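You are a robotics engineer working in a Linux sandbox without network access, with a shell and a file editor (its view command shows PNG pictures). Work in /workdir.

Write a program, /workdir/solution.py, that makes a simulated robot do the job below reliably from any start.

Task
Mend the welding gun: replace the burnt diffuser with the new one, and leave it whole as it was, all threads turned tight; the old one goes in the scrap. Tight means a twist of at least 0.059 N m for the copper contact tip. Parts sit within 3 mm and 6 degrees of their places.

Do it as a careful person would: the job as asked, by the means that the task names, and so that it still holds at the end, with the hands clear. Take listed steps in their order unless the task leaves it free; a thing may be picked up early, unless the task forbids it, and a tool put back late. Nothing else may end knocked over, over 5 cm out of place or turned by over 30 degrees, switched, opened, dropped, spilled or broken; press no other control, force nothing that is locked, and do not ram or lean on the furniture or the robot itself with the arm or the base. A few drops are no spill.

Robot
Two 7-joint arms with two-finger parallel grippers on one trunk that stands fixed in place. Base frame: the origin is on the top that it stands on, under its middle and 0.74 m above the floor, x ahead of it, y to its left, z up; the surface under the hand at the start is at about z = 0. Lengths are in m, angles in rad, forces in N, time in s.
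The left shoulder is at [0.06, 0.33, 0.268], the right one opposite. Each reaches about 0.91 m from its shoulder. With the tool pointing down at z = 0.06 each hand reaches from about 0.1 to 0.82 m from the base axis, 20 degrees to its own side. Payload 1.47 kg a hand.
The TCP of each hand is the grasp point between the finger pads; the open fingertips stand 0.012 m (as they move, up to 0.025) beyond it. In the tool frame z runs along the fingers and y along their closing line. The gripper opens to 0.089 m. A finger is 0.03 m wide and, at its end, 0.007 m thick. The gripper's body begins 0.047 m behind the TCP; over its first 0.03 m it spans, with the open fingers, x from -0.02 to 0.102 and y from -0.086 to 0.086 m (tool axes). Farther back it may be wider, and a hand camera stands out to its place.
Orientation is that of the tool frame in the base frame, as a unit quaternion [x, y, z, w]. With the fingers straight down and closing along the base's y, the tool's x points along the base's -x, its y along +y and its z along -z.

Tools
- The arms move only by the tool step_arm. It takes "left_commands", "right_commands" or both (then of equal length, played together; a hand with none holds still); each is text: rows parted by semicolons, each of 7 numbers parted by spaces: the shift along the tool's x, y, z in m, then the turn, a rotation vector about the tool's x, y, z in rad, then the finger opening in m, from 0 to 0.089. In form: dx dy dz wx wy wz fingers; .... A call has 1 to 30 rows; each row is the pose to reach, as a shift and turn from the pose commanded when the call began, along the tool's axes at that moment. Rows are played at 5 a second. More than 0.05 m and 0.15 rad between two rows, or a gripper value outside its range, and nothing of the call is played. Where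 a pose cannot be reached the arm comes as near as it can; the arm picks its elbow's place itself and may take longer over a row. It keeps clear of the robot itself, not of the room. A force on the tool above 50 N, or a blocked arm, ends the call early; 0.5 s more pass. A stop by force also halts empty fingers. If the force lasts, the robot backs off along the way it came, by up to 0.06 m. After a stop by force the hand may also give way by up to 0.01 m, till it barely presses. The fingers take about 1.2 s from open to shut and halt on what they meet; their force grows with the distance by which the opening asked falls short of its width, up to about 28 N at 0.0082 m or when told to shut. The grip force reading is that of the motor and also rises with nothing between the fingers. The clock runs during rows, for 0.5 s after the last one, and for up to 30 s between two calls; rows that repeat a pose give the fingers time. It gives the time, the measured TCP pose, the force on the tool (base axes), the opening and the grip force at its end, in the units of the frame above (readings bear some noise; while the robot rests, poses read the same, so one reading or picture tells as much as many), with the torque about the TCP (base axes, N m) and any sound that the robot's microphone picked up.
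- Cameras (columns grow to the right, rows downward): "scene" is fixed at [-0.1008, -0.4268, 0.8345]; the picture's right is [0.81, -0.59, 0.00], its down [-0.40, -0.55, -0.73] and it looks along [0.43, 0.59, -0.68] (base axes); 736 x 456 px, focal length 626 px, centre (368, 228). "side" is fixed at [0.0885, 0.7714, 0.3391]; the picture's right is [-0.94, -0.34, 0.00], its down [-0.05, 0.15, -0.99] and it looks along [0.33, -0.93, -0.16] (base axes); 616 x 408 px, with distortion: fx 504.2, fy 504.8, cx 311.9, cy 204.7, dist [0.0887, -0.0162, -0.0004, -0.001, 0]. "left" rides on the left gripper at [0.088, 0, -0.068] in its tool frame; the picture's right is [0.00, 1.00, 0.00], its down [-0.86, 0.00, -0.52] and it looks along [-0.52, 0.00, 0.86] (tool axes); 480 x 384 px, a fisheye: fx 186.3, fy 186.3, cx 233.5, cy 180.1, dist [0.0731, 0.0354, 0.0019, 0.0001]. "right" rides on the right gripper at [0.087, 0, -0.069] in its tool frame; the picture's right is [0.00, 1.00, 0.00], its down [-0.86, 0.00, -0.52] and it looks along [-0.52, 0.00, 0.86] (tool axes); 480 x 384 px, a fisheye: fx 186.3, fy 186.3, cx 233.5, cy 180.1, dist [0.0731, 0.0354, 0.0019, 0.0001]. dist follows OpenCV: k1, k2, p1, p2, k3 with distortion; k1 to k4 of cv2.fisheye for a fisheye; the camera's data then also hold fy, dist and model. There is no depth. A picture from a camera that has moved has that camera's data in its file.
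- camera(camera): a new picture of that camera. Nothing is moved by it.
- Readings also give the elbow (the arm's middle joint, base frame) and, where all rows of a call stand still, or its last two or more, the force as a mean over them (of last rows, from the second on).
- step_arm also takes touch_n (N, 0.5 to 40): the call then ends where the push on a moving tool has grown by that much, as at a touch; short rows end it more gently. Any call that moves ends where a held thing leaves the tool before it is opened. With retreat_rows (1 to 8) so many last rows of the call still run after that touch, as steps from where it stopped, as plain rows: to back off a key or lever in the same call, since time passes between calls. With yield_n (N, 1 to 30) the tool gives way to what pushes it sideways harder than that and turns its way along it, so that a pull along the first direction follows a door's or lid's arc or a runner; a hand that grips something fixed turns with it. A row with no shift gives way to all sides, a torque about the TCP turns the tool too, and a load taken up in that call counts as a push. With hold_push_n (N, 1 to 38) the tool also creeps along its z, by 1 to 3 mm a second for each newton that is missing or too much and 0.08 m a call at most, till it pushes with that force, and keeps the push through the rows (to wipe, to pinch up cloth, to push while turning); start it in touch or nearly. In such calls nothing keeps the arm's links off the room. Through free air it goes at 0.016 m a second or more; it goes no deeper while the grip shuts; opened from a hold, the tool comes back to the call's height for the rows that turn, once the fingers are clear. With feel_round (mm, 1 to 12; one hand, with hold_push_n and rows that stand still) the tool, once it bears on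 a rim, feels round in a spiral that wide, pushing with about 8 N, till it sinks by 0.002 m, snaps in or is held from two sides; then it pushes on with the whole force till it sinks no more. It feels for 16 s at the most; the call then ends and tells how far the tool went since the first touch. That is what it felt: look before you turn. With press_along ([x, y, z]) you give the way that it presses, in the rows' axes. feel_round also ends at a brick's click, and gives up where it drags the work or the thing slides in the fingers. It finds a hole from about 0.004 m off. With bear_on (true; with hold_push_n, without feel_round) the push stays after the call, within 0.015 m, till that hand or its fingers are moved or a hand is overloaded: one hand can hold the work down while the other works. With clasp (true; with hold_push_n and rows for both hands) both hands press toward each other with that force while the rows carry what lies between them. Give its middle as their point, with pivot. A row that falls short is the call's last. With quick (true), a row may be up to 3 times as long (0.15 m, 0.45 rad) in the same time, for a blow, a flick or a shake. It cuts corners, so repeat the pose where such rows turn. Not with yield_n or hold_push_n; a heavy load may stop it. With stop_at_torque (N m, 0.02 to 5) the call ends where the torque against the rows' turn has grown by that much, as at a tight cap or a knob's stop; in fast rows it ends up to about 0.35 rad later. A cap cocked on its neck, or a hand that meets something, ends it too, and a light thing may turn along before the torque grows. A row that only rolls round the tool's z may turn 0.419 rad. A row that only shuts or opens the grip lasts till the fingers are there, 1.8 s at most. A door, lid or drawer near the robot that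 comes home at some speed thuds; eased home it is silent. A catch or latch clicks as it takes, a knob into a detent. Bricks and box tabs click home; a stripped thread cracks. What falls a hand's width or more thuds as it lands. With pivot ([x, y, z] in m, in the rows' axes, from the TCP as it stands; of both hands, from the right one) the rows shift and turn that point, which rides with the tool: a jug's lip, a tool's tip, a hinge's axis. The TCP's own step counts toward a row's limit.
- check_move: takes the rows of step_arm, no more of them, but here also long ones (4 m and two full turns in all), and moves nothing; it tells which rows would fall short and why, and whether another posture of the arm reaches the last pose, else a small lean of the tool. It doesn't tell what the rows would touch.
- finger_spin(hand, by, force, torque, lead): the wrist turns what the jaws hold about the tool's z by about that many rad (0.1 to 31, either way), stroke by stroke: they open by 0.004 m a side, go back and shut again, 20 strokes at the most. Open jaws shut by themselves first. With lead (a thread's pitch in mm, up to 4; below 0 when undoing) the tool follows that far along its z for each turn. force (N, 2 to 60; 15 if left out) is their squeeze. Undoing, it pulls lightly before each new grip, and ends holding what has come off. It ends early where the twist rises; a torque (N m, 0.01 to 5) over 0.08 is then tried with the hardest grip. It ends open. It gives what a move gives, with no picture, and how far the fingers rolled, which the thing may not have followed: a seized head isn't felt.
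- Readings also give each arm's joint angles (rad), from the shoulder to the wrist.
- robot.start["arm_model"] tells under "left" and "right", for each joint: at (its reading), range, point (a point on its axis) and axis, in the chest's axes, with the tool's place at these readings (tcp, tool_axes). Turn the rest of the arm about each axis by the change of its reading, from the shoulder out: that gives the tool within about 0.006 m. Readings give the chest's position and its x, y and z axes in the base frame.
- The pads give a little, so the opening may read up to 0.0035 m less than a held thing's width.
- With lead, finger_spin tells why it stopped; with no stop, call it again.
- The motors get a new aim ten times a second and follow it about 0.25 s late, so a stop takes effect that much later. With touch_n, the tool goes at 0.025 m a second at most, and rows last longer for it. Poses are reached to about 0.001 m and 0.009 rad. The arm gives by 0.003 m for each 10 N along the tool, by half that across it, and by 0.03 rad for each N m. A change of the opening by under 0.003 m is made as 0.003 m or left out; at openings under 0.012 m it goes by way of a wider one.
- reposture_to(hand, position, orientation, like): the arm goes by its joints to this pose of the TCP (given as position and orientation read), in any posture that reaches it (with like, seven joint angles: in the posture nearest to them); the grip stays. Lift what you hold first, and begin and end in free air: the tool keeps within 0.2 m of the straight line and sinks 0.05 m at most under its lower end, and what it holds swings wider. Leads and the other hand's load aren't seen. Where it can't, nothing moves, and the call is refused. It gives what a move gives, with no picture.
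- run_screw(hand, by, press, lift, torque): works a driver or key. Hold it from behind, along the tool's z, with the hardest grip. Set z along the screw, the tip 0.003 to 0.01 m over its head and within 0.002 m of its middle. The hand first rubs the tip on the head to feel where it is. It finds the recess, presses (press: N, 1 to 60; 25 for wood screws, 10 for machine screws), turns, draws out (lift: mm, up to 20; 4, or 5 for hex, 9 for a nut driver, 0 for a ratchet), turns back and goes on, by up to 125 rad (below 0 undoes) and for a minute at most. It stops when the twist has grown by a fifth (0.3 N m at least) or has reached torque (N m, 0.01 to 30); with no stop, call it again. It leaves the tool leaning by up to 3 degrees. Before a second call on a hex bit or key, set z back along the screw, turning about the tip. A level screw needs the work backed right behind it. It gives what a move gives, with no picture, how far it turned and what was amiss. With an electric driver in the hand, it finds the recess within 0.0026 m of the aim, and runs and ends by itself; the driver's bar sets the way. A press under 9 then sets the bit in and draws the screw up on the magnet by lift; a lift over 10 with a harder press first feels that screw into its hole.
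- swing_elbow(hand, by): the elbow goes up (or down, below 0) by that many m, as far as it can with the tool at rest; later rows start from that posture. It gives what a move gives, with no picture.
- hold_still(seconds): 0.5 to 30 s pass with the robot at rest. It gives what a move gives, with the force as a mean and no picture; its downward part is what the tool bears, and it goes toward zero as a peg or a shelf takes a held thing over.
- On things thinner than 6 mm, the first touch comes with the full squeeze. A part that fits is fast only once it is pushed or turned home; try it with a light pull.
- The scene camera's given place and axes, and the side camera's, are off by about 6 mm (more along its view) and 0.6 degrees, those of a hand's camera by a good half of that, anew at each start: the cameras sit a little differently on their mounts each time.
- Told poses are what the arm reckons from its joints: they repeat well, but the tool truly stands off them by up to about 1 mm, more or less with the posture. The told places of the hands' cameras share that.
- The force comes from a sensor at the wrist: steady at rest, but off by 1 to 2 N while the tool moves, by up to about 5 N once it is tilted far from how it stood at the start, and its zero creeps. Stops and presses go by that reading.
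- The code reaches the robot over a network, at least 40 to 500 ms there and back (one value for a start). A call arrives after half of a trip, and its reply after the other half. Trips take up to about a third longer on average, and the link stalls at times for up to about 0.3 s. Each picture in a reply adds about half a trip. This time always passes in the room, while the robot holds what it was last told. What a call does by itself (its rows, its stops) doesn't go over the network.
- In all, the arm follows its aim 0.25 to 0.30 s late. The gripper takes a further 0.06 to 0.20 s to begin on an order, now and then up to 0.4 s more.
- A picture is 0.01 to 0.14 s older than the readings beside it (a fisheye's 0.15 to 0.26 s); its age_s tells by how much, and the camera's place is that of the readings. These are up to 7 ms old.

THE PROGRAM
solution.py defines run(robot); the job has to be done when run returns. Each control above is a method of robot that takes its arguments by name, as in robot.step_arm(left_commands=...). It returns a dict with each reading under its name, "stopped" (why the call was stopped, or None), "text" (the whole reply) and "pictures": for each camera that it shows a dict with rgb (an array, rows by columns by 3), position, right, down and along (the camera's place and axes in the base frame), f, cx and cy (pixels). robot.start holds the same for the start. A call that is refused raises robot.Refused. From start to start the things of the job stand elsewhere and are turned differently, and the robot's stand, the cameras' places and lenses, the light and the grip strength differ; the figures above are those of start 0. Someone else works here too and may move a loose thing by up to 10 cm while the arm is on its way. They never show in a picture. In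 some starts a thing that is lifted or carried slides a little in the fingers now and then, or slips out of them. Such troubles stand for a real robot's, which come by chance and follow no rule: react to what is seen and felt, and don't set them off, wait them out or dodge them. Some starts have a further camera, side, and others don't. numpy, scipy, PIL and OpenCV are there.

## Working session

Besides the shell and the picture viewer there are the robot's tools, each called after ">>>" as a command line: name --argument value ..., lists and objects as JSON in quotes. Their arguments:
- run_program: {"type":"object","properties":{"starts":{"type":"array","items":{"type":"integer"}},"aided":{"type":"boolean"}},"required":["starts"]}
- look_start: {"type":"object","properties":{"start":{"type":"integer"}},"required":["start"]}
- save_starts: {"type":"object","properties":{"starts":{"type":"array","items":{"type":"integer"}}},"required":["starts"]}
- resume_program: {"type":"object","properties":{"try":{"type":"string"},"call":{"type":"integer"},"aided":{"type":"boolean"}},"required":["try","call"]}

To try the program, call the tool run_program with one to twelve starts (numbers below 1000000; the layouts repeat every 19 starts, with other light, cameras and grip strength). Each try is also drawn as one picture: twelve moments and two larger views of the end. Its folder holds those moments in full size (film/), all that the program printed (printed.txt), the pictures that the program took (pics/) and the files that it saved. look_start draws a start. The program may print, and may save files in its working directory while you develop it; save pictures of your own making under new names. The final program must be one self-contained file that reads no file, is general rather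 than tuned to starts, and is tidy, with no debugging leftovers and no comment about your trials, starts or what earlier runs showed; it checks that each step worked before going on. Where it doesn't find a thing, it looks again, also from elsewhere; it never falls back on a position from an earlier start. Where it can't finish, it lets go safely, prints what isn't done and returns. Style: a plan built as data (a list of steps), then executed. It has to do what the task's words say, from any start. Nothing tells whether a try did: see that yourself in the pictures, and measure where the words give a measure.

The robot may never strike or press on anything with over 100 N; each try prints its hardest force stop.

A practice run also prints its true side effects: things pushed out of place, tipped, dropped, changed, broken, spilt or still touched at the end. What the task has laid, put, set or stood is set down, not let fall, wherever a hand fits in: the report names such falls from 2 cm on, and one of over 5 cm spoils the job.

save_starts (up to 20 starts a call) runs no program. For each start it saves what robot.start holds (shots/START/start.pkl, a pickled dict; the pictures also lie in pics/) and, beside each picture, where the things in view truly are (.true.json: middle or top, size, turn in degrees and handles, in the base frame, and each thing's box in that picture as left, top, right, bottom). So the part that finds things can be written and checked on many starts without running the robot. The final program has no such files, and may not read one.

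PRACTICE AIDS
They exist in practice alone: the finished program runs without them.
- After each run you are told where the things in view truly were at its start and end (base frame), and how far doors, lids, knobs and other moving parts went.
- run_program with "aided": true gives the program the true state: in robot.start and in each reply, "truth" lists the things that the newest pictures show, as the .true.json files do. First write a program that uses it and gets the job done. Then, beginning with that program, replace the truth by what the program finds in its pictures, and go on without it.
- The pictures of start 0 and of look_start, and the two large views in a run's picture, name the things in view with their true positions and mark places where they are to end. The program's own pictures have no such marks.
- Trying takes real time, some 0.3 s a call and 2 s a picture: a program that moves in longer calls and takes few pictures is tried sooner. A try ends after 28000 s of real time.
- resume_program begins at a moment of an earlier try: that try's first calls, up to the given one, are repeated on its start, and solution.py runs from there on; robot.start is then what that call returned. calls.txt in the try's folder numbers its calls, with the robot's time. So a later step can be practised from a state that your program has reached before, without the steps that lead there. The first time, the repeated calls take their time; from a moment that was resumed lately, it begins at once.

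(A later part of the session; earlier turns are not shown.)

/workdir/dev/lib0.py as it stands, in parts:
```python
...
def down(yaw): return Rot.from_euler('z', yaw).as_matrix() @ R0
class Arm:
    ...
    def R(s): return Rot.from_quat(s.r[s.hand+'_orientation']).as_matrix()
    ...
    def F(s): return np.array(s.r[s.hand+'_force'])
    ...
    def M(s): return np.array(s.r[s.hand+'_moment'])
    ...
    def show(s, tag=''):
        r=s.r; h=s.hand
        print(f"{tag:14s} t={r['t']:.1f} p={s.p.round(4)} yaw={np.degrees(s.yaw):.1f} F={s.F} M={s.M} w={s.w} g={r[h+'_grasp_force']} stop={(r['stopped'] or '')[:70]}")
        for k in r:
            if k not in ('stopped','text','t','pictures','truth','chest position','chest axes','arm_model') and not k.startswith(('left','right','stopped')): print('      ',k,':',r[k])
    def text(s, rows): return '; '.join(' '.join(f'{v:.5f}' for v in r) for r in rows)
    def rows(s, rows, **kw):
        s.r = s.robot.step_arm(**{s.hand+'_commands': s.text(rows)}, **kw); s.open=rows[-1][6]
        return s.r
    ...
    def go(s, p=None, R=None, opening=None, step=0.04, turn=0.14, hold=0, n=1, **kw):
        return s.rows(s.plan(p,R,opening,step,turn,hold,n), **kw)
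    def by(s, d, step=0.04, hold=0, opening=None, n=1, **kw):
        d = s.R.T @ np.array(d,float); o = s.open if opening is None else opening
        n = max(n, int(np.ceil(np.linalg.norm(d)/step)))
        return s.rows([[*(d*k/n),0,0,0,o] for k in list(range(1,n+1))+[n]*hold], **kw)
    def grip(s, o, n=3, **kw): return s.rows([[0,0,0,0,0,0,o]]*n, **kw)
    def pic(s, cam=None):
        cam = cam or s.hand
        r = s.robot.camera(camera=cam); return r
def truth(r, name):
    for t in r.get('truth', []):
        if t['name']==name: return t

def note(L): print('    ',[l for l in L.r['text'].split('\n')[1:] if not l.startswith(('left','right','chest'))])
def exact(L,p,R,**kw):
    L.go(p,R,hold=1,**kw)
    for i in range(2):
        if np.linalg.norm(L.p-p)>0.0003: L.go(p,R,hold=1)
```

```bash
cd /workdir; tail -2 runs/005_start0/calls.txt; cat > dev/e5.py <<'EOF'
def run(robot):
    L=Arm(robot,'left',0.0)
    L.r=robot.hold_still(seconds=0.5)
    g=np.array([.275,.05])
    L.grip(0.032); L.by([0,0,0.03]); L.pic(); L.by([0,0,0.04])
    L.go([0.3805,-0.076,0.21],down(0)); exact(L,[0.3805,-0.076,0.07],down(0)); exact(L,[0.3805,-0.076,0.0455],down(0))
    L.grip(0); L.show('tip'); L.by([0,0,0.16]); L.go([g[0],g[1],0.2],down(0)); exact(L,[g[0]+.002,g[1]+.001,0.174],down(0)); L.pic()
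    L.by([0,0,-0.015],step=0.001,touch_n=2.5); L.show('rim')
    L.rows([[0,0,0,0,0,0,0]]*3,hold_push_n=5,feel_round=4); L.show('feel'); note(L)
    print(truth(L.pic(),'copper contact tip'))
    for i in range(8):
        L.r=robot.finger_spin(hand='left',by=6.28,lead=1.0,torque=0.075); L.show('spin')
        note(L)
        r=L.pic('side'); print(truth(r,'copper contact tip'))
        if L.r['stopped']: break
    L.pic()
EOF
cat dev/lib0.py dev/e5.py > solution.py
```

```text
146 307.9 s step_arm
147 308.0 s camera
```

>>> resume_program --try "005_start0" --call 146 --aided true

```text
start 0: the program ran to its end; ended at 469 s after 33 calls; force stops 0; side effects: none; picture: runs/006_start0/film.png
truly, at the start (base frame, m): new diffuser middle [0.379, 0.004, 0.01], turned 100.0 degrees; copper contact tip middle [0.275, 0.05, 0.146], turned -90.0 degrees; gas nozzle middle [0.275, 0.05, 0.134], turned -90.0 degrees; scrap top [0.194, 0.104, 0.004], turned 170.0 degrees; tip rest middle [0.38, -0.1, 0.009], turned -90.0 degrees; leaflet middle [0.547, 0.015, 0.133], turned -91.0 degrees
truly, at the end (base frame, m): new diffuser middle [0.275, 0.05, 0.124], turned 101.0 degrees; copper contact tip middle [0.275, 0.05, 0.146], turned -19.0 degrees; gas nozzle middle [0.33, 0.219, 0.036], turned -91.0 degrees; burnt diffuser middle [0.194, 0.103, 0.014], turned -90.0 degrees; scrap top [0.194, 0.104, 0.004], turned 170.0 degrees; scrap tray middle [0.194, 0.104, 0.013], turned 170.0 degrees; tip rest middle [0.38, -0.1, 0.009], turned -90.0 degrees; leaflet middle [0.547, 0.015, 0.133], turned -91.0 degrees
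=[0.2743 0.0502 0.1655] yaw=0.2 F=[ 0.6  0.2 -0.1] M=[-0.02  0.01 -0.01] w=0.0139 g=28.0 stop=stopped in row 3 (left hand): it sank and bears again, or is held from
       the left tool went since the first touch : [-0.0025, -0.0008, -0.0037]
     ['the left tool went since the first touch: [-0.0025, -0.0008, -0.0037]', 'stopped in row 3 (left hand): it sank and bears again, or is held from two sides; the commanded pose is now the measured one']
{'name': 'copper contact tip', 'centre': [0.275, 0.05, 0.15], 'size': [0.014, 0.016, 0.04], 'yaw': 90.0, 'tilt': 0, 'foot_top_z': [0.13, 0.17]}
spin           t=364.9 p=[0.2751 0.0502 0.1651] yaw=0.5 F=[ 0.2  0.4 -0.4] M=[-0.07  0.03  0.  ] w=0.022 g=0.0 stop=
       fingers rolled : 6.283
       strokes : 3
     ['fingers rolled: 6.283', 'strokes: 3']
{'name': 'copper contact tip', 'centre': [0.275, 0.05, 0.149], 'size': [0.014, 0.016, 0.04], 'yaw': 91.0, 'tilt': 0, 'foot_top_z': [0.129, 0.169]}
spin           t=391.5 p=[0.2748 0.0505 0.1638] yaw=0.7 F=[ 0.2  0.4 -0.2] M=[-0.07  0.02  0.  ] w=0.022 g=0.0 stop=
       fingers rolled : 6.283
       strokes : 3
     ['fingers rolled: 6.283', 'strokes: 3']
{'name': 'copper contact tip', 'centre': [0.275, 0.05, 0.148], 'size': [0.014, 0.016, 0.04], 'yaw': 91.0, 'tilt': 0, 'foot_top_z': [0.128, 0.168]}
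spin           t=418.7 p=[0.2742 0.0504 0.1625] yaw=1.0 F=[ 0.2  0.6 -0.1] M=[-0.1   0.02 -0.01] w=0.022 g=0.1 stop=
       fingers rolled : 6.283
       strokes : 3
     ['fingers rolled: 6.283', 'strokes: 3']
{'name': 'copper contact tip', 'centre': [0.275, 0.05, 0.147], 'size': [0.014, 0.016, 0.04], 'yaw': 91.0, 'tilt': 0, 'foot_top_z': [0.127, 0.167]}
spin           t=445.9 p=[0.2748 0.0506 0.1617] yaw=0.8 F=[0.3 0.6 0.3] M=[-0.09  0.04 -0.01] w=0.022 g=0.1 stop=
       fingers rolled : 6.283
       strokes : 3
     ['fingers rolled: 6.283', 'strokes: 3']
{'name': 'copper contact tip', 'centre': [0.275, 0.05, 0.146], 'size': [0.014, 0.016, 0.04], 'yaw': 91.0, 'tilt': 0, 'foot_top_z': [0.126, 0.166]}
spin           t=468.7 p=[0.2749 0.0507 0.1615] yaw=127.9 F=[ 0.4  0.4 -0.4] M=[-0.07  0.05 -0.01] w=0.0223 g=0.0 stop=the twist at the wrist rose to the torque asked for
       fingers rolled : 1.868
       strokes : 3
     ['fingers rolled: 1.868', 'strokes: 3', 'stopped: the twist at the wrist rose to the torque asked for']
{'name': 'copper contact tip', 'centre': [0.275, 0.05, 0.146], 'size': [0.014, 0.016, 0.04], 'yaw': -19.0, 'tilt': 0, 'foot_top_z': [0.126, 0.166]}
```

```bash
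cd /workdir; tail -4 runs/006_start0/calls.txt; cat > dev/e6.py <<'EOF'
def run(robot):
    L=Arm(robot,'left',0.022)
    L.r=robot.hold_still(seconds=1); L.show('free')
    print(L.r['text'])
    L.grip(0); L.show('grip')
    for i in range(45):
        L.rows([[0,0,0,0,0,0.04 if i<25 else 0.1,0]]*3); print(i, f'{np.degrees(L.yaw):.1f}', L.M, L.w, L.F, L.r.get('heard'), L.r['stopped'])
        if i%5==4: print(truth(L.pic('left'),'copper contact tip'))
EOF
cat dev/lib0.py dev/e6.py > solution.py
```

```text
176 446.0 s camera
177 468.7 s finger_spin
178 468.8 s camera
179 469.0 s camera
```

>>> resume_program --try "006_start0" --call 177 --aided true

```text
start 0: the program ran to its end; ended at 530 s after 56 calls; force stops 0; side effects: contact tip is still touched; picture: runs/007_start0/film.png
truly, at the start (base frame, m): new diffuser middle [0.379, 0.004, 0.01], turned 100.0 degrees; copper contact tip middle [0.275, 0.05, 0.146], turned -90.0 degrees; gas nozzle middle [0.275, 0.05, 0.134], turned -90.0 degrees; scrap top [0.194, 0.104, 0.004], turned 170.0 degrees; tip rest middle [0.38, -0.1, 0.009], turned -90.0 degrees; leaflet middle [0.547, 0.015, 0.133], turned -91.0 degrees
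truly, at the end (base frame, m): new diffuser middle [0.275, 0.05, 0.124], turned 101.0 degrees; copper contact tip middle [0.275, 0.05, 0.146], turned -19.0 degrees; gas nozzle middle [0.33, 0.219, 0.036], turned -91.0 degrees; burnt diffuser middle [0.194, 0.103, 0.014], turned -90.0 degrees; scrap top [0.194, 0.104, 0.004], turned 170.0 degrees; scrap tray middle [0.194, 0.104, 0.013], turned 170.0 degrees; tip rest middle [0.38, -0.1, 0.009], turned -90.0 degrees; leaflet middle [0.547, 0.015, 0.133], turned -91.0 degrees
18 84.5 [-0.07  0.05 -0.01] 0.0155 [0.4 0.5 0.1] None None
19 82.0 [-0.03  0.05 -0.05] 0.0155 [0.8 0.1 0.1] None None
{'name': 'copper contact tip', 'centre': [0.275, 0.05, 0.146], 'size': [0.014, 0.016, 0.04], 'yaw': -19.0, 'tilt': 0, 'foot_top_z': [0.126, 0.166]}
20 79.7 [-0.01  0.04 -0.05] 0.0152 [ 0.5  0.4 -0.1] None None
21 77.7 [-0.03  0.04 -0.09] 0.0149 [0.4 0.4 0.4] None None
22 74.9 [ 0.02  0.08 -0.12] 0.0149 [0.9 0.  0.3] None None
23 72.9 [0.   0.04 0.  ] 0.0143 [0.4 0.3 0. ] None None
24 71.0 [0.   0.05 0.1 ] 0.0139 [2.1 2.1 0.8] None None
{'name': 'copper contact tip', 'centre': [0.275, 0.05, 0.146], 'size': [0.014, 0.016, 0.04], 'yaw': -19.0, 'tilt': 0, 'foot_top_z': [0.126, 0.166]}
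25 65.4 [0.   0.08 0.3 ] 0.0149 [ 0.  -0.3  0. ] None None
26 59.5 [-0.05  0.18  0.25] 0.0155 [1.4 0.6 0.1] None None
27 53.7 [0.   0.03 0.21] 0.0161 [0.1 0.  0.3] None None
28 48.2 [-0.05  0.09  0.15] 0.0164 [0.6 0.  0.4] None None
29 42.2 [-0.12  0.11  0.09] 0.0164 [0.9 1.1 0.1] None None
{'name': 'copper contact tip', 'centre': [0.275, 0.05, 0.146], 'size': [0.014, 0.016, 0.04], 'yaw': -19.0, 'tilt': 0, 'foot_top_z': [0.126, 0.166]}
30 36.5 [0.02 0.13 0.05] 0.0164 [ 0.8 -0.4  0. ] None None
31 30.7 [-0.02  0.02  0.02] 0.0161 [2.1 2.4 0.6] None None
32 24.5 [ 0.03  0.1  -0.05] 0.0155 [-0.4 -0.1  0.5] None None
33 19.1 [-0.08  0.07 -0.05] 0.0152 [ 1.3  0.6 -0.3] None None
34 13.2 [ 0.02  0.07 -0.05] 0.0143 [-0.5 -0.4  0.5] None None
{'name': 'copper contact tip', 'centre': [0.275, 0.05, 0.146], 'size': [0.014, 0.016, 0.04], 'yaw': -19.0, 'tilt': 0, 'foot_top_z': [0.126, 0.166]}
35 8.3 [0.01 0.04 0.28] 0.0143 [ 1.3 -0.1  0.1] None None
36 2.4 [-0.02  0.08  0.23] 0.0152 [0.1 0.1 0.5] None None
37 -3.3 [-0.04  0.13  0.2 ] 0.0155 [ 1.4 -0.1 -0.4] None None
38 -9.2 [0.02 0.06 0.16] 0.0161 [-1.4  0.   0.6] None None
39 -15.3 [-0.03  0.05  0.09] 0.0164 [ 0.7 -0.1  0.1] None None
{'name': 'copper contact tip', 'centre': [0.275, 0.05, 0.146], 'size': [0.014, 0.016, 0.04], 'yaw': -19.0, 'tilt': 0, 'foot_top_z': [0.126, 0.166]}
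40 -21.0 [-0.03  0.08  0.1 ] 0.0164 [0.4 0.  0.3] None None
41 -26.6 [-0.03  0.03  0.04] 0.0164 [0.1 0.4 0.1] None None
42 -32.5 [-0.02  0.02  0.02] 0.0161 [-0.1  0.  -0.2] None None
43 -38.2 [-0.02  0.04 -0.05] 0.0155 [0.6 0.7 0. ] None None
44 -44.3 [-0.06  0.05 -0.12] 0.0149 [ 0.7  0.3 -0.1] None None
{'name': 'copper contact tip', 'centre': [0.275, 0.05, 0.146], 'size': [0.014, 0.016, 0.04], 'yaw': -19.0, 'tilt': 0, 'foot_top_z': [0.126, 0.166]}
```

```bash
cd /workdir; head -48 runs/007_start0/printed.txt | cut -c1-170
```

```text
free           t=470.3 p=[0.2747 0.0508 0.1615] yaw=127.9 F=[ 0.2  0.2 -0.5] M=[-0.05  0.02 -0.01] w=0.0223 g=0.1 stop=
t: 470.3
left_position: [0.2747, 0.0508, 0.1615]
left_orientation: [0.898, -0.439, 0.007, 0.007]
left_force: [0.2, 0.2, -0.5]
left_mean force: [0.18, 0.51, -0.2]
left_moment: [-0.05, 0.02, -0.01]
left_grip_width: 0.0223
left_grasp_force: 0.1
left_joint angles: [0.52, -0.347, 0.384, 2.573, 0.175, 0.881, -0.134]
left_elbow: [0.0039, 0.3401, 0.5601]
right_position: [0.3295, -0.3503, 0.3602]
right_orientation: [-0.001, 1.0, 0.0, 0.0]
right_force: [-0.3, -0.1, -0.2]
right_mean force: [-0.07, -0.04, -0.2]
right_moment: [0.04, -0.04, -0.01]
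right_grip_width: 0.0887
right_grasp_force: 0.0
right_joint angles: [0.86, -0.885, -0.529, 2.231, -0.405, 1.71, -2.697]
right_elbow: [-0.0489, -0.497, 0.4889]
chest position: [-0.0, 0.0001, 0.268]
chest axes: [[1.0, 0.0, 0.0], [0.0, 1.0, 0.0], [0.0, 0.0, 1.0]]
grip           t=472.2 p=[0.2747 0.0508 0.1614] yaw=128.1 F=[-0.1  0.4 -0.2] M=[-0.09 -0.01  0.08] w=0.0143 g=28.0 stop=
0 126.1 [-0.14  0.05  0.33] 0.0149 [ 0.3  0.4 -0.2] None None
1 123.9 [-0.08  0.05  0.27] 0.0152 [0.5 0.  0.2] None None
2 121.7 [-0.06  0.02  0.29] 0.0152 [-0.1  0.   0.3] None None
3 119.2 [-0.06  0.    0.25] 0.0155 [-0.3  0.2  0.5] None None
4 116.7 [-0.06 -0.02  0.23] 0.0155 [-0.3  0.1 -0.1] None None
{'name': 'copper contact tip', 'centre': [0.275, 0.05, 0.146], 'size': [0.014, 0.016, 0.04], 'yaw': -19.0, 'tilt': 0, 'foot_top_z': [0.126, 0.166]}
5 114.2 [-0.03  0.04  0.22] 0.0161 [0.1 0.2 0. ] None None
6 112.2 [-0.03  0.01  0.2 ] 0.0161 [0.1 0.2 0.1] None None
7 110.0 [-0.09  0.03  0.17] 0.0161 [0.2 0.5 0.2] None None
8 107.5 [-0.06  0.05  0.17] 0.0164 [ 0.3  0.5 -0.2] None None
9 105.1 [-0.04 -0.03  0.1 ] 0.0164 [-0.1  0.4 -0.1] None None
{'name': 'copper contact tip', 'centre': [0.275, 0.05, 0.146], 'size': [0.014, 0.016, 0.04], 'yaw': -19.0, 'tilt': 0, 'foot_top_z': [0.126, 0.166]}
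10 102.8 [-0.09  0.    0.15] 0.0164 [0.  0.4 0.2] None None
11 100.7 [-0.09 -0.03  0.13] 0.0164 [-0.1  0.5  0.3] None None
12 98.2 [-0.01  0.02  0.09] 0.0164 [0.2 0.2 0.1] None None
13 95.8 [-0.07  0.03  0.08] 0.0164 [0.1 0.4 0.1] None None
14 93.5 [ 0.   -0.05  0.04] 0.0164 [-0.1  0.2  0.1] None None
{'name': 'copper contact tip', 'centre': [0.275, 0.05, 0.146], 'size': [0.014, 0.016, 0.04], 'yaw': -19.0, 'tilt': 0, 'foot_top_z': [0.126, 0.166]}
15 91.3 [-0.12  0.08  0.04] 0.0161 [0.5 0.8 0.2] None None
16 89.2 [-0.1   0.06  0.01] 0.0161 [ 0.6  0.6 -0.3] None None
17 86.5 [-0.09  0.07  0.  ] 0.0161 [ 0.7  0.6 -0.1] None None
18 84.5 [-0.07  0.05 -0.01] 0.0155 [0.4 0.5 0.1] None None
19 82.0 [-0.03  0.05 -0.05] 0.0155 [0.8 0.1 0.1] None None
{'name': 'copper contact tip', 'centre': [0.275, 0.05, 0.146], 'size': [0.014, 0.016, 0.04], 'yaw': -19.0, 'tilt': 0, 'foot_top_z': [0.126, 0.166]}
20 79.7 [-0.01  0.04 -0.05] 0.0152 [ 0.5  0.4 -0.1] None None
```

```bash
cd /workdir; cat > dev/e7.py <<'EOF'
def run(robot):
    L=Arm(robot,'left',0.022)
    L.r=robot.hold_still(seconds=1); L.show('free')
    L.go(None,down(np.radians(131)))
    L.grip(0); L.show('grip')
    out=[]
    for i in range(26):
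        L.rows([[0,0,-0.00001,0,0,-0.03 if i<8 else -0.12,0]]*2); out.append(f'{np.degrees(L.yaw)%360:.0f}:{L.M[2]:.2f}/{L.w*1e3:.1f}')
    print(' '.join(out)); print(truth(L.pic('left'),'copper contact tip')); out=[]
    for i in range(40):
        L.rows([[0,0,0.00001,0,0,0.12 if i<16 else 0.03,0]]*2); out.append(f'{np.degrees(L.yaw)%360:.0f}:{L.M[2]:.2f}/{L.w*1e3:.1f}')
        if L.M[2]>0.2: break
    print(' '.join(out)); print(truth(L.pic('left'),'copper contact tip'))
    L.rows([[0,0,0,0,0,-0.01,0.04]]*3); L.by([0,0,0.06])
    g=np.array([.275,.05])
    L.go([0.3304,0.2191,0.22],down(0),opening=0.045); exact(L,[0.3304,0.2191,0.09],down(0)); L.pic(); exact(L,[0.3304,0.2191,0.0523],down(0)); L.grip(0); L.show('nozzle')
    L.by([0,0,0.19]); L.go([g[0],g[1],0.24],down(0)); exact(L,[g[0],g[1],0.226],down(0))
    L.by([0,0,-0.08],step=0.004,touch_n=4); L.show('touch')
    for i in range(14):
        L.by([0,0,-0.0015],hold=1); L.show('push')
        if L.F[2]>40: break
    print(truth(L.pic('side'),'gas nozzle'))
EOF
cat dev/lib0.py dev/e7.py > solution.py
```

```text
(no output)
```

>>> resume_program --try "006_start0" --call 177 --aided true

```text
start 0: the program ran to its end; ended at 578 s after 96 calls; force stops 0; side effects: gas nozzle is still touched; picture: runs/008_start0/film.png
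truly, at the start (base frame, m): new diffuser middle [0.379, 0.004, 0.01], turned 100.0 degrees; copper contact tip middle [0.275, 0.05, 0.146], turned -90.0 degrees; gas nozzle middle [0.275, 0.05, 0.134], turned -90.0 degrees; scrap top [0.194, 0.104, 0.004], turned 170.0 degrees; tip rest middle [0.38, -0.1, 0.009], turned -90.0 degrees; leaflet middle [0.547, 0.015, 0.133], turned -91.0 degrees
truly, at the end (base frame, m): gas nozzle middle [0.276, 0.05, 0.134], turned -101.0 degrees; burnt diffuser middle [0.194, 0.103, 0.014], turned -90.0 degrees; scrap top [0.194, 0.104, 0.004], turned 170.0 degrees; scrap tray middle [0.194, 0.104, 0.013], turned 170.0 degrees; tip rest middle [0.38, -0.1, 0.009], turned -90.0 degrees; leaflet middle [0.547, 0.015, 0.133], turned -91.0 degrees
13.9 155:0.00/13.9 153:0.00/13.9 152:-0.02/13.9 150:0.01/13.9 148:-0.02/13.9 147:-0.01/13.9 145:-0.01/13.9 143:-0.01/13.9 141:-0.01/13.9 140:0.01/13.9 138:-0.01/13.9 136:0.01/13.9 134:-0.02/13.9 133:-0.01/13.9 131:0.14/14.3 130:0.24/14.3
{'name': 'copper contact tip', 'centre': [0.275, 0.05, 0.146], 'size': [0.014, 0.016, 0.04], 'yaw': -18.0, 'tilt': 0, 'foot_top_z': [0.126, 0.166]}
nozzle         t=550.3 p=[0.3306 0.2188 0.0525] yaw=0.1 F=[ 0.3 -0.1  0.1] M=[-0.02  0.   -0.02] w=0.026 g=27.7 stop=
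touch          t=562.8 p=[0.2746 0.0497 0.1615] yaw=-0.3 F=[0.5 0.4 0.1] M=[-0.09  0.02 -0.01] w=0.026 g=27.6 stop=stopped in row 19 (left hand): the force on the tool changed by as muc
push           t=563.8 p=[0.2746 0.0497 0.1615] yaw=-0.3 F=[-0.4  1.4  2.6] M=[-0.06  0.05  0.  ] w=0.026 g=28.0 stop=
push           t=564.9 p=[0.2747 0.0496 0.1614] yaw=-0.5 F=[-0.9  1.9  4.5] M=[-0.01  0.08  0.  ] w=0.026 g=28.2 stop=
push           t=566.1 p=[0.2748 0.0498 0.1607] yaw=-0.5 F=[-0.8  2.8  6.5] M=[ 0.05  0.18 -0.01] w=0.026 g=28.3 stop=
push           t=567.1 p=[0.2748 0.0499 0.1604] yaw=-0.3 F=[-0.2  2.5  7.5] M=[0.08 0.11 0.  ] w=0.026 g=28.0 stop=
push           t=568.2 p=[0.2748 0.0497 0.157 ] yaw=-0.5 F=[-1.3  2.5  5.6] M=[0.09 0.11 0.  ] w=0.026 g=27.5 stop=
push           t=569.2 p=[0.2747 0.0498 0.1565] yaw=-0.5 F=[-0.4  2.4  7.2] M=[0.07 0.09 0.  ] w=0.026 g=28.0 stop=
push           t=570.3 p=[0.275  0.0495 0.156 ] yaw=-0.3 F=[-0.4  2.8  8.2] M=[ 0.1   0.12 -0.02] w=0.026 g=28.0 stop=
push           t=571.3 p=[0.2751 0.0495 0.1557] yaw=-0.3 F=[-1.  4. 12.] M=[ 0.18  0.18 -0.01] w=0.026 g=27.8 stop=
push           t=572.4 p=[0.2755 0.0497 0.1554] yaw=-0.3 F=[-1.4  4.4 14. ] M=[0.26 0.14 0.  ] w=0.026 g=27.9 stop=
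push           t=573.6 p=[0.2762 0.0495 0.1546] yaw=-0.2 F=[ 0.3  5.3 14.3] M=[ 0.34  0.04 -0.02] w=0.026 g=27.9 stop=
push           t=574.6 p=[0.2765 0.0496 0.1542] yaw=-0.1 F=[-1.   5.1 17.2] M=[0.27 0.11 0.04] w=0.026 g=27.6 stop=
push           t=575.7 p=[0.2765 0.0496 0.1529] yaw=-0.0 F=[-0.2  7.1 18. ] M=[0.29 0.05 0.07] w=0.0257 g=28.1 stop=
push           t=576.8 p=[0.2764 0.0496 0.1491] yaw=-0.1 F=[ 0.8  5.9 13.1] M=[ 0.14 -0.05 -0.01] w=0.0257 g=27.8 stop=
       heard : snap
push           t=577.8 p=[0.2763 0.0496 0.149 ] yaw=-0.0 F=[-0.4  7.2 16.7] M=[ 0.19 -0.02  0.05] w=0.0257 g=27.5 stop=
{'name': 'gas nozzle', 'centre': [0.276, 0.05, 0.134], 'size': [0.026, 0.026, 0.072], 'yaw': -101.0, 'tilt': 2, 'foot_top_z': [0.098, 0.171]}
```

```bash
cd /workdir; cat runs/008_start0/printed.txt | cut -c1-900
```

```text
free           t=470.3 p=[0.2747 0.0508 0.1615] yaw=127.9 F=[ 0.2  0.2 -0.5] M=[-0.05  0.02 -0.01] w=0.0223 g=0.1 stop=
grip           t=473.0 p=[0.2748 0.0505 0.1615] yaw=131.2 F=[ 0.2  0.5 -0.1] M=[-0.09  0.05  0.  ] w=0.0139 g=28.2 stop=
133:0.00/13.9 134:0.00/13.9 136:0.00/13.9 138:-0.01/13.9 140:0.00/13.9 141:-0.02/13.9 143:-0.01/13.9 144:-0.02/13.9 151:-0.01/13.9 158:0.00/13.9 165:0.00/13.9 172:0.00/13.9 179:-0.01/13.9 186:-0.01/13.9 193:0.00/13.9 200:0.00/13.9 206:-0.02/13.9 213:0.00/13.9 220:0.00/13.9 227:0.01/13.9 234:-0.02/13.9 241:0.00/13.9 248:0.00/13.9 255:-0.01/13.9 262:-0.02/13.9 268:-0.03/13.9
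{'name': 'copper contact tip', 'centre': [0.275, 0.05, 0.146], 'size': [0.014, 0.016, 0.04], 'yaw': 118.0, 'tilt': 0, 'foot_top_z': [0.126, 0.166]}
262:0.00/13.9 255:0.00/13.9 248:-0.01/13.9 241:0.00/13.9 234:-0.02/13.9 227:-0.02/13.9 220:-0.01/13.9 214:-0.01/13.9 207:-0.03/13.9 200:-0.02/13.9 193:-0.01/13.9 186:0.01/13.9 179:-0.02/13.9 172:-0.01/13.9 165:-0.03/13.9 159:-0.01/13.9 157:0.01/13.9 155:0.00/13.9 153:0.00/13.9 152:-0.02/13.9 150:0.01/13.9 148:-0.02/13.9 147:-0.01/13.9 145:-0.01/13.9 143:-0.01/13.9 141:-0.01/13.9 140:0.01/13.9 138:-0.01/13.9 136:0.01/13.9 134:-0.02/13.9 133:-0.01/13.9 131:0.14/14.3 130:0.24/14.3
{'name': 'copper contact tip', 'centre': [0.275, 0.05, 0.146], 'size': [0.014, 0.016, 0.04], 'yaw': -18.0, 'tilt': 0, 'foot_top_z': [0.126, 0.166]}
nozzle         t=550.3 p=[0.3306 0.2188 0.0525] yaw=0.1 F=[ 0.3 -0.1  0.1] M=[-0.02  0.   -0.02] w=0.026 g=27.7 stop=
touch          t=562.8 p=[0.2746 0.0497 0.1615] yaw=-0.3 F=[0.5 0.4 0.1] M=[-0.09  0.02 -0.01] w=0.026 g=27.6 stop=stopped in row 19 (left hand): the force on the tool changed by as muc
push           t=563.8 p=[0.2746 0.0497 0.1615] yaw=-0.3 F=[-0.4  1.4  2.6] M=[-0.06  0.05  0.  ] w=0.026 g=28.0 stop=
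push           t=564.9 p=[0.2747 0.0496 0.1614] yaw=-0.5 F=[-0.9  1.9  4.5] M=[-0.01  0.08  0.  ] w=0.026 g=28.2 stop=
push           t=566.1 p=[0.2748 0.0498 0.1607] yaw=-0.5 F=[-0.8  2.8  6.5] M=[ 0.05  0.18 -0.01] w=0.026 g=28.3 stop=
push           t=567.1 p=[0.2748 0.0499 0.1604] yaw=-0.3 F=[-0.2  2.5  7.5] M=[0.08 0.11 0.  ] w=0.026 g=28.0 stop=
push           t=568.2 p=[0.2748 0.0497 0.157 ] yaw=-0.5 F=[-1.3  2.5  5.6] M=[0.09 0.11 0.  ] w=0.026 g=27.5 stop=
push           t=569.2 p=[0.2747 0.0498 0.1565] yaw=-0.5 F=[-0.4  2.4  7.2] M=[0.07 0.09 0.  ] w=0.026 g=28.0 stop=
push           t=570.3 p=[0.275  0.0495 0.156 ] yaw=-0.3 F=[-0.4  2.8  8.2] M=[ 0.1   0.12 -0.02] w=0.026 g=28.0 stop=
push           t=571.3 p=[0.2751 0.0495 0.1557] yaw=-0.3 F=[-1.  4. 12.] M=[ 0.18  0.18 -0.01] w=0.026 g=27.8 stop=
push           t=572.4 p=[0.2755 0.0497 0.1554] yaw=-0.3 F=[-1.4  4.4 14. ] M=[0.26 0.14 0.  ] w=0.026 g=27.9 stop=
push           t=573.6 p=[0.2762 0.0495 0.1546] yaw=-0.2 F=[ 0.3  5.3 14.3] M=[ 0.34  0.04 -0.02] w=0.026 g=27.9 stop=
push           t=574.6 p=[0.2765 0.0496 0.1542] yaw=-0.1 F=[-1.   5.1 17.2] M=[0.27 0.11 0.04] w=0.026 g=27.6 stop=
push           t=575.7 p=[0.2765 0.0496 0.1529] yaw=-0.0 F=[-0.2  7.1 18. ] M=[0.29 0.05 0.07] w=0.0257 g=28.1 stop=
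push           t=576.8 p=[0.2764 0.0496 0.1491] yaw=-0.1 F=[ 0.8  5.9 13.1] M=[ 0.14 -0.05 -0.01] w=0.0257 g=27.8 stop=
       heard : snap
push           t=577.8 p=[0.2763 0.0496 0.149 ] yaw=-0.0 F=[-0.4  7.2 16.7] M=[ 0.19 -0.02  0.05] w=0.0257 g=27.5 stop=
{'name': 'gas nozzle', 'centre': [0.276, 0.05, 0.134], 'size': [0.026, 0.026, 0.072], 'yaw': -101.0, 'tilt': 2, 'foot_top_z': [0.098, 0.171]}
```

```bash
cd /workdir; cat > dev/e8.py <<'EOF'
def run(robot):
    rng=np.random.default_rng(0)
    A={h:Arm(robot,h) for h in ('left','right')}
    g=np.array(truth(robot.start,'gas nozzle')['centre']); d=truth(robot.start,'new diffuser')
    d=np.array(d['centre']) if d else np.array([0.086,-0.052,.01])
    print('gun',g,'diff',d)
    for h,sg in (('left',1),('right',-1)):
        L=A[h]; O=A['right' if h=='left' else 'left']
        O.r=robot.hold_still(seconds=0.5); O.go([0.3,-sg*0.42,0.36],down(0)); L.r=O.r
        L.go([g[0],g[1],0.28],down(0),opening=0.04)
        for yaw in range(-90,330,30):
            y=np.radians(yaw)*sg
            w=-(y-L.yaw)
            def row(p): return [*(L.R.T@(np.array(p)-L.p)),0,0,w,0.04]
            t0=time.time()
            r=robot.check_move(**{h+'_commands':L.text([row([g[0],g[1],0.28]),row([d[0],d[1],0.22]),row([d[0],d[1],0.03])])})
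            print(h,yaw*sg,f'{time.time()-t0:.1f}s',r['text'][:330].replace('\n',' | '))
    # tracking
    L=A['right']; cp=L.p; cR=L.R
    for i in range(14):
        s=0.03 if i<6 else 0.002 if i<10 else 0.0004
        p=cp+rng.normal(size=3)*s*np.array([1,1,.3]); dd=cR.T@(p-cp); n=int(np.ceil(np.linalg.norm(dd)/0.04))
        L.rows([[*(dd*k/n),0,0,0,0.04] for k in range(1,n+1)]); cp=p; e1=L.p-cp
        L.r=robot.hold_still(seconds=0.5)
        print((dd*1e3).round(1),(e1*1e3).round(1),((L.p-cp)*1e3).round(1),Rot.from_matrix(L.R@cR.T).as_rotvec().round(3))
EOF
cat dev/lib0.py dev/e8.py > solution.py
```

```text
(no output)
```

>>> run_program --starts '[1,12,2]' --aided true

```text
start 1: the program ran to its end; ended at 53 s after 62 calls; force stops 0; side effects: none; picture: runs/009_start1/film.png
truly, at the start (base frame, m): new diffuser middle [0.086, -0.052, 0.01], turned 109.0 degrees; copper contact tip middle [0.225, 0.0, 0.146], turned -90.0 degrees; gas nozzle middle [0.225, 0.0, 0.134], turned -90.0 degrees; scrap top [0.11, 0.102, 0.004], turned -88.0 degrees; tip rest middle [0.33, -0.15, 0.009], turned -90.0 degrees; leaflet middle [0.526, -0.012, 0.133], turned -84.0 degrees
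truly, at the end (base frame, m): new diffuser middle [0.086, -0.052, 0.01], turned 109.0 degrees; copper contact tip middle [0.225, 0.0, 0.146], turned -90.0 degrees; gas nozzle middle [0.225, 0.0, 0.134], turned -90.0 degrees; scrap top [0.11, 0.102, 0.004], turned -88.0 degrees; scrap tray middle [0.11, 0.102, 0.013], turned -88.0 degrees; tip rest middle [0.33, -0.15, 0.009], turned -90.0 degrees; leaflet middle [0.526, -0.012, 0.133], turned -84.0 degrees
left 270 0.2s every row is in reach
left 300 0.2s every row is in reach
right 90 0.2s every row is in reach
right 60 0.4s right hand would fall short: row 3 (row 3: the arm would meet the robot's body; short by 0.019 m and 0.0 rad; no clear posture reaches the last pose from here; it does with the tool turned by [-0.07, 0.244, 0.0] rad about the base axes)
right 30 0.2s every row is in reach
right 0 0.1s every row is in reach
right -30 0.4s right hand would fall short: row 3 (row 3: the arm would meet the robot's body; short by 0.107 m and 0.0 rad; no clear posture reaches the last pose from here; it does with the tool turned by [0.122, 0.227, 0.0] rad about the base axes)
right -60 0.2s every row is in reach
right -90 0.3s every row is in reach
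right -120 0.6s right hand would fall short: row 3 (row 3: the arm would meet the robot's body; short by 0.019 m and 0.0 rad; no clear posture reaches the last pose from here; it does with the tool turned by [0.122, 0.227, 0.0] rad about the base axes)
right -150 0.2s every row is in reach
right -180 0.2s every row is in reach
right -210 0.2s every row is in reach
right -240 0.2s every row is in reach
right -270 0.2s every row is in reach
right -300 1.0s right hand would fall short: row 3 (row 3: the arm would meet the robot's body; short by 0.022 m and 0.0 rad; no clear posture reaches the last pose from here; it does with the tool turned by [-0.07, 0.244, 0.0] rad about the base axes)
[-3.8 -3.9 -5.8] [-1.2  1.   0.2] [-1.2  0.9  0.3] [-0.002  0.     0.002]
[ -3.2 -16.1  -3.3] [-1.1  0.7  0.2] [-1.   1.   0.1] [-0.002  0.     0.002]
[-39.   28.6   6.3] [-0.7  1.3  0.3] [-1.3  1.   0.1] [-0.002  0.     0.002]
[ 37.9 -18.8  -0.4] [-1.6  0.5 -0.9] [-1.2  1.  -0.6] [-0.002  0.     0.002]
[69.7 -6.8 11.2] [-1.3  0.5  0.4] [-0.8  0.6  0.4] [-0.002  0.     0.002]
[ 21.9 -16.4   2.8] [-1.4  0.6 -0.2] [-1.   0.5 -0.2] [-0.002  0.     0.002]
[-0.8  2.1  0.1] [-1.6  0.4 -0.1] [-1.6  0.3 -0.2] [-0.002  0.     0.002]
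[-2.7 -1.3 -0.2] [-1.3  1.2 -0.3] [-1.3  1.2 -0.3] [-0.002  0.     0.002]
[-1.8  0.2  0.4] [-1.3  0.7  0.1] [-1.3  0.7  0. ] [-0.002  0.     0.002]
[ 1.8 -0.9 -0.1] [-1.3  0.4 -0. ] [-1.2  0.4 -0. ] [-0.002  0.     0.002]
[ 0.4 -0.1  0. ] [-0.8  0.5  0. ] [-0.8  0.5  0. ] [-0.002  0.     0.002]
[-0.2  0.1 -0. ] [-1.   0.4 -0. ] [-1.   0.4 -0. ] [-0.002  0.     0.002]
[ 0.3 -0.1 -0.1] [-0.7  0.4 -0.1] [-0.7  0.4 -0.1] [-0.002  0.     0.002]
[-0.6 -0.5 -0.2] [-1.3  0.9 -0.3] [-1.3  0.9 -0.3] [-0.002  0.     0.002]

start 12: the program ran to its end; ended at 60 s after 62 calls; force stops 0; side effects: none; picture: runs/009_start12/film.png
truly, at the start (base frame, m): new diffuser middle [0.05, 0.18, 0.01], turned -100.0 degrees; copper contact tip middle [0.225, 0.05, 0.146], turned -90.0 degrees; gas nozzle middle [0.225, 0.05, 0.134], turned -90.0 degrees; scrap top [0.312, 0.12, 0.004], turned -143.0 degrees; leaflet middle [0.554, 0.007, 0.133], turned -95.0 degrees; tip rest middle [0.33, -0.1, 0.009], turned -90.0 degrees; scrap tray middle [0.312, 0.12, 0.013], turned -143.0 degrees
truly, at the end (base frame, m): new diffuser middle [0.05, 0.18, 0.01], turned -100.0 degrees; gas nozzle middle [0.225, 0.05, 0.134], turned -90.0 degrees; scrap top [0.312, 0.12, 0.004], turned -143.0 degrees; scrap tray middle [0.312, 0.12, 0.013], turned -143.0 degrees; tip rest middle [0.33, -0.1, 0.009], turned -90.0 degrees; leaflet middle [0.554, 0.007, 0.133], turned -95.0 degrees
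 the other arm; short by 0.013 m and 0.0 rad; another posture of the arm reaches the last pose)
right -60 0.5s right hand would fall short: row 2, 3 (row 2: the arm would meet the other arm; short by 0.034 m and 0.0 rad; no clear posture reaches the last pose from here; it does with the tool turned by [0.227, 0.122, 0.0] rad about the base axes)
right -90 0.5s right hand would fall short: row 2, 3 (row 2: the arm would meet the other arm; short by 0.028 m and 0.0 rad; no clear posture reaches the last pose from here; it does with the tool turned by [0.262, 0.0, 0.0] rad about the base axes)
right -120 0.6s right hand would fall short: row 3 (row 3: the arm would meet the other arm; short by 0.18 m and 0.0 rad; no clear posture reaches the last pose from here; it does with the tool turned by [0.14, 0.227, 0.0] rad about the base axes)
right -150 0.7s right hand would fall short: row 2, 3 (row 2: the arm would meet the other arm; short by 0.01 m and 0.0 rad; another posture of the arm reaches the last pose)
right -180 0.7s right hand would fall short: row 2, 3 (row 2: the arm would meet the other arm; short by 0.01 m and 0.0 rad; another posture of the arm reaches the last pose)
right -210 0.2s every row is in reach
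right -240 0.2s every row is in reach
right -270 0.9s every row is in reach
right -300 0.9s right hand would fall short: row 2, 3 (row 2: the arm would meet the robot's body; short by 0.04 m and 0.0 rad; another posture of the arm reaches the last pose)
[-3.8 -4.  -5.7] [ 1.7 -0.8  0.9] [ 1.3 -0.8  0.5] [ 0.002 -0.002 -0.002]
[ -3.1 -16.1  -3.2] [ 1.  -0.2  1.3] [ 0.9 -0.2  1.1] [ 0.002 -0.002 -0.002]
[-39.3  28.2   6.5] [ 1.4 -0.4  1.2] [ 1.2 -0.8  1.1] [ 0.002 -0.002 -0.002]
[ 38.1 -18.5  -0.5] [ 1.4 -1.   0.6] [ 1.1 -1.2  1. ] [ 0.002 -0.002 -0.002]
[69.8 -6.1 10.9] [ 0.9 -0.1  1.2] [ 1.1 -0.2  0.8] [ 0.002  0.    -0.004]
[ 22.1 -16.2   2.8] [1.3 0.2 1.1] [1.2 0.1 0.7] [ 0.002  0.    -0.004]
[-0.8  2.1  0.1] [ 1.3 -0.2  0.6] [ 1.3 -0.3  0.7] [ 0.002  0.    -0.004]
[-2.7 -1.3 -0.2] [0.3 0.1 1.4] [0.3 0.1 1.2] [ 0.002  0.    -0.004]
[-1.8  0.2  0.5] [ 1.2 -0.2  0.7] [ 1.  -0.2  0.8] [ 0.002  0.    -0.004]
[ 1.8 -0.9 -0.1] [0.7 0.1 0.5] [0.8 0.1 0.5] [ 0.002  0.    -0.004]
[ 0.4 -0.1  0. ] [1.2 0.2 0.5] [1.2 0.2 0.5] [ 0.002  0.    -0.004]
[-0.2  0.1 -0. ] [1.  0.1 0.5] [1.  0.1 0.5] [ 0.002  0.    -0.004]
[ 0.3 -0.1 -0.1] [1.3 0.1 0.4] [1.3 0.1 0.4] [ 0.002  0.    -0.004]
[-0.6 -0.5 -0.2] [ 0.5 -0.3  1.3] [ 0.5 -0.2  1.2] [ 0.002  0.    -0.004]

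start 2: the program ran to its end; ended at 55 s after 62 calls; force stops 0; side effects: none; picture: runs/009_start2/film.png
truly, at the start (base frame, m): new diffuser middle [0.091, 0.117, 0.01], turned -92.0 degrees; copper contact tip middle [0.275, 0.0, 0.146], turned -90.0 degrees; gas nozzle middle [0.275, 0.0, 0.134], turned -90.0 degrees; scrap top [0.315, 0.167, 0.004], turned 89.0 degrees; scrap tray middle [0.315, 0.167, 0.013], turned 89.0 degrees; leaflet middle [0.568, -0.077, 0.133], turned -102.0 degrees; tip rest middle [0.38, -0.15, 0.009], turned -90.0 degrees
truly, at the end (base frame, m): new diffuser middle [0.091, 0.117, 0.01], turned -92.0 degrees; copper contact tip middle [0.275, 0.0, 0.146], turned -90.0 degrees; gas nozzle middle [0.275, 0.0, 0.134], turned -90.0 degrees; scrap top [0.315, 0.167, 0.004], turned 89.0 degrees; tip rest middle [0.38, -0.15, 0.009], turned -90.0 degrees; scrap tray middle [0.315, 0.167, 0.013], turned 89.0 degrees; leaflet middle [0.568, -0.077, 0.133], turned -102.0 degrees
gun [0.275 0.    0.134] diff [0.091 0.117 0.01 ]
left -90 0.3s every row is in reach
left -60 0.2s every row is in reach
left -30 0.1s every row is in reach
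left 0 0.2s every row is in reach
left 30 0.2s every row is in reach
left 60 0.2s every row is in reach
left 90 0.2s every row is in reach
left 120 0.2s every row is in reach
left 150 0.2s every row is in reach
left 180 0.2s every row is in reach
left 210 0.2s every row is in reach
left 240 0.2s every row is in reach
left 270 0.2s every row is in reach
left 300 1.0s left hand would fall short: row 3 (row 3: the arm would meet the robot's body; short by 0.071 m and 0.0 rad; another posture of the arm reaches the last pose)
right 90 0.5s right hand would fall short: row 3 (row 3: joint 1, 7 at its end (1 is at the shoulder); short by 0.137 m and 0.0 rad; another posture of the arm reaches the last pose)
right 60 0.2s every row is in reach
right 30 0.2s every row is in reach
right 0 0.2s every row is in reach
right -30 0.2s every row is in reach
right -60 0.2s every row is in reach
right -90 0.3s every row is in reach
right -120 0.2s every row is in reach
right -150 0.2s every row is in reach
right -180 0.2s every row is in reach
right -210 0.2s every row is in reach
right -240 0.2s every row is in reach
right -270 0.9s every row is in reach
right -300 1.0s right hand would fall short: row 3 (row 3: the arm would meet the robot's body; short by 0.035 m and 0.0 rad; another posture of the arm reaches the last pose)
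[-3.8 -3.9 -5.8] [-0.2  0.5 -0.4] [-0.1  0.4 -0.4] [0. 0. 0.]
[ -3.1 -16.1  -3.3] [-0.6  0.4 -0.3] [-0.5  0.5 -0.3] [0. 0. 0.]
[-39.1  28.4   6.4] [ 0.3  0.6 -0.6] [-0.2  0.2 -0.7] [0. 0. 0.]
[ 38.  -18.7  -0.4] [-0.7 -0.1 -1.2] [-0.3  0.2 -1.1] [0. 0. 0.]
[69.7 -6.6 11.3] [-0.9 -0.1 -1.2] [-0.2  0.2 -0.6] [0. 0. 0.]
[ 22.  -16.3   2.8] [-0.8  0.5 -0.8] [-0.4  0.8 -0.6] [ 0.    -0.002 -0.   ]
[-0.8  2.1  0.1] [-0.4  0.8 -0.3] [-0.5  0.6 -0.4] [ 0.    -0.002 -0.   ]
[-2.7 -1.3 -0.2] [-0.4  1.  -0.6] [-0.4  1.  -0.6] [ 0.    -0.002 -0.   ]
[-1.8  0.2  0.4] [-0.6  0.6 -0.3] [-0.7  0.6 -0.3] [ 0.    -0.002 -0.   ]
[ 1.8 -0.9 -0.1] [ 0.2  0.9 -0.5] [-0.6  0.2 -0.5] [ 0.    -0.002 -0.   ]
[ 0.4 -0.1  0. ] [-0.1  0.4 -0.5] [-0.1  0.4 -0.5] [ 0.    -0.002 -0.   ]
[-0.2  0.1 -0. ] [-0.3  0.3 -0.5] [-0.3  0.3 -0.5] [ 0.    -0.002 -0.   ]
[ 0.3 -0.1 -0.1] [-0.7  1.1 -0.4] [-0.6  1.1 -0.4] [ 0.    -0.002 -0.   ]
[-0.6 -0.5 -0.2] [-0.8  0.6 -0.9] [-0.9  0.7 -0.9] [ 0.    -0.002 -0.   ]
```

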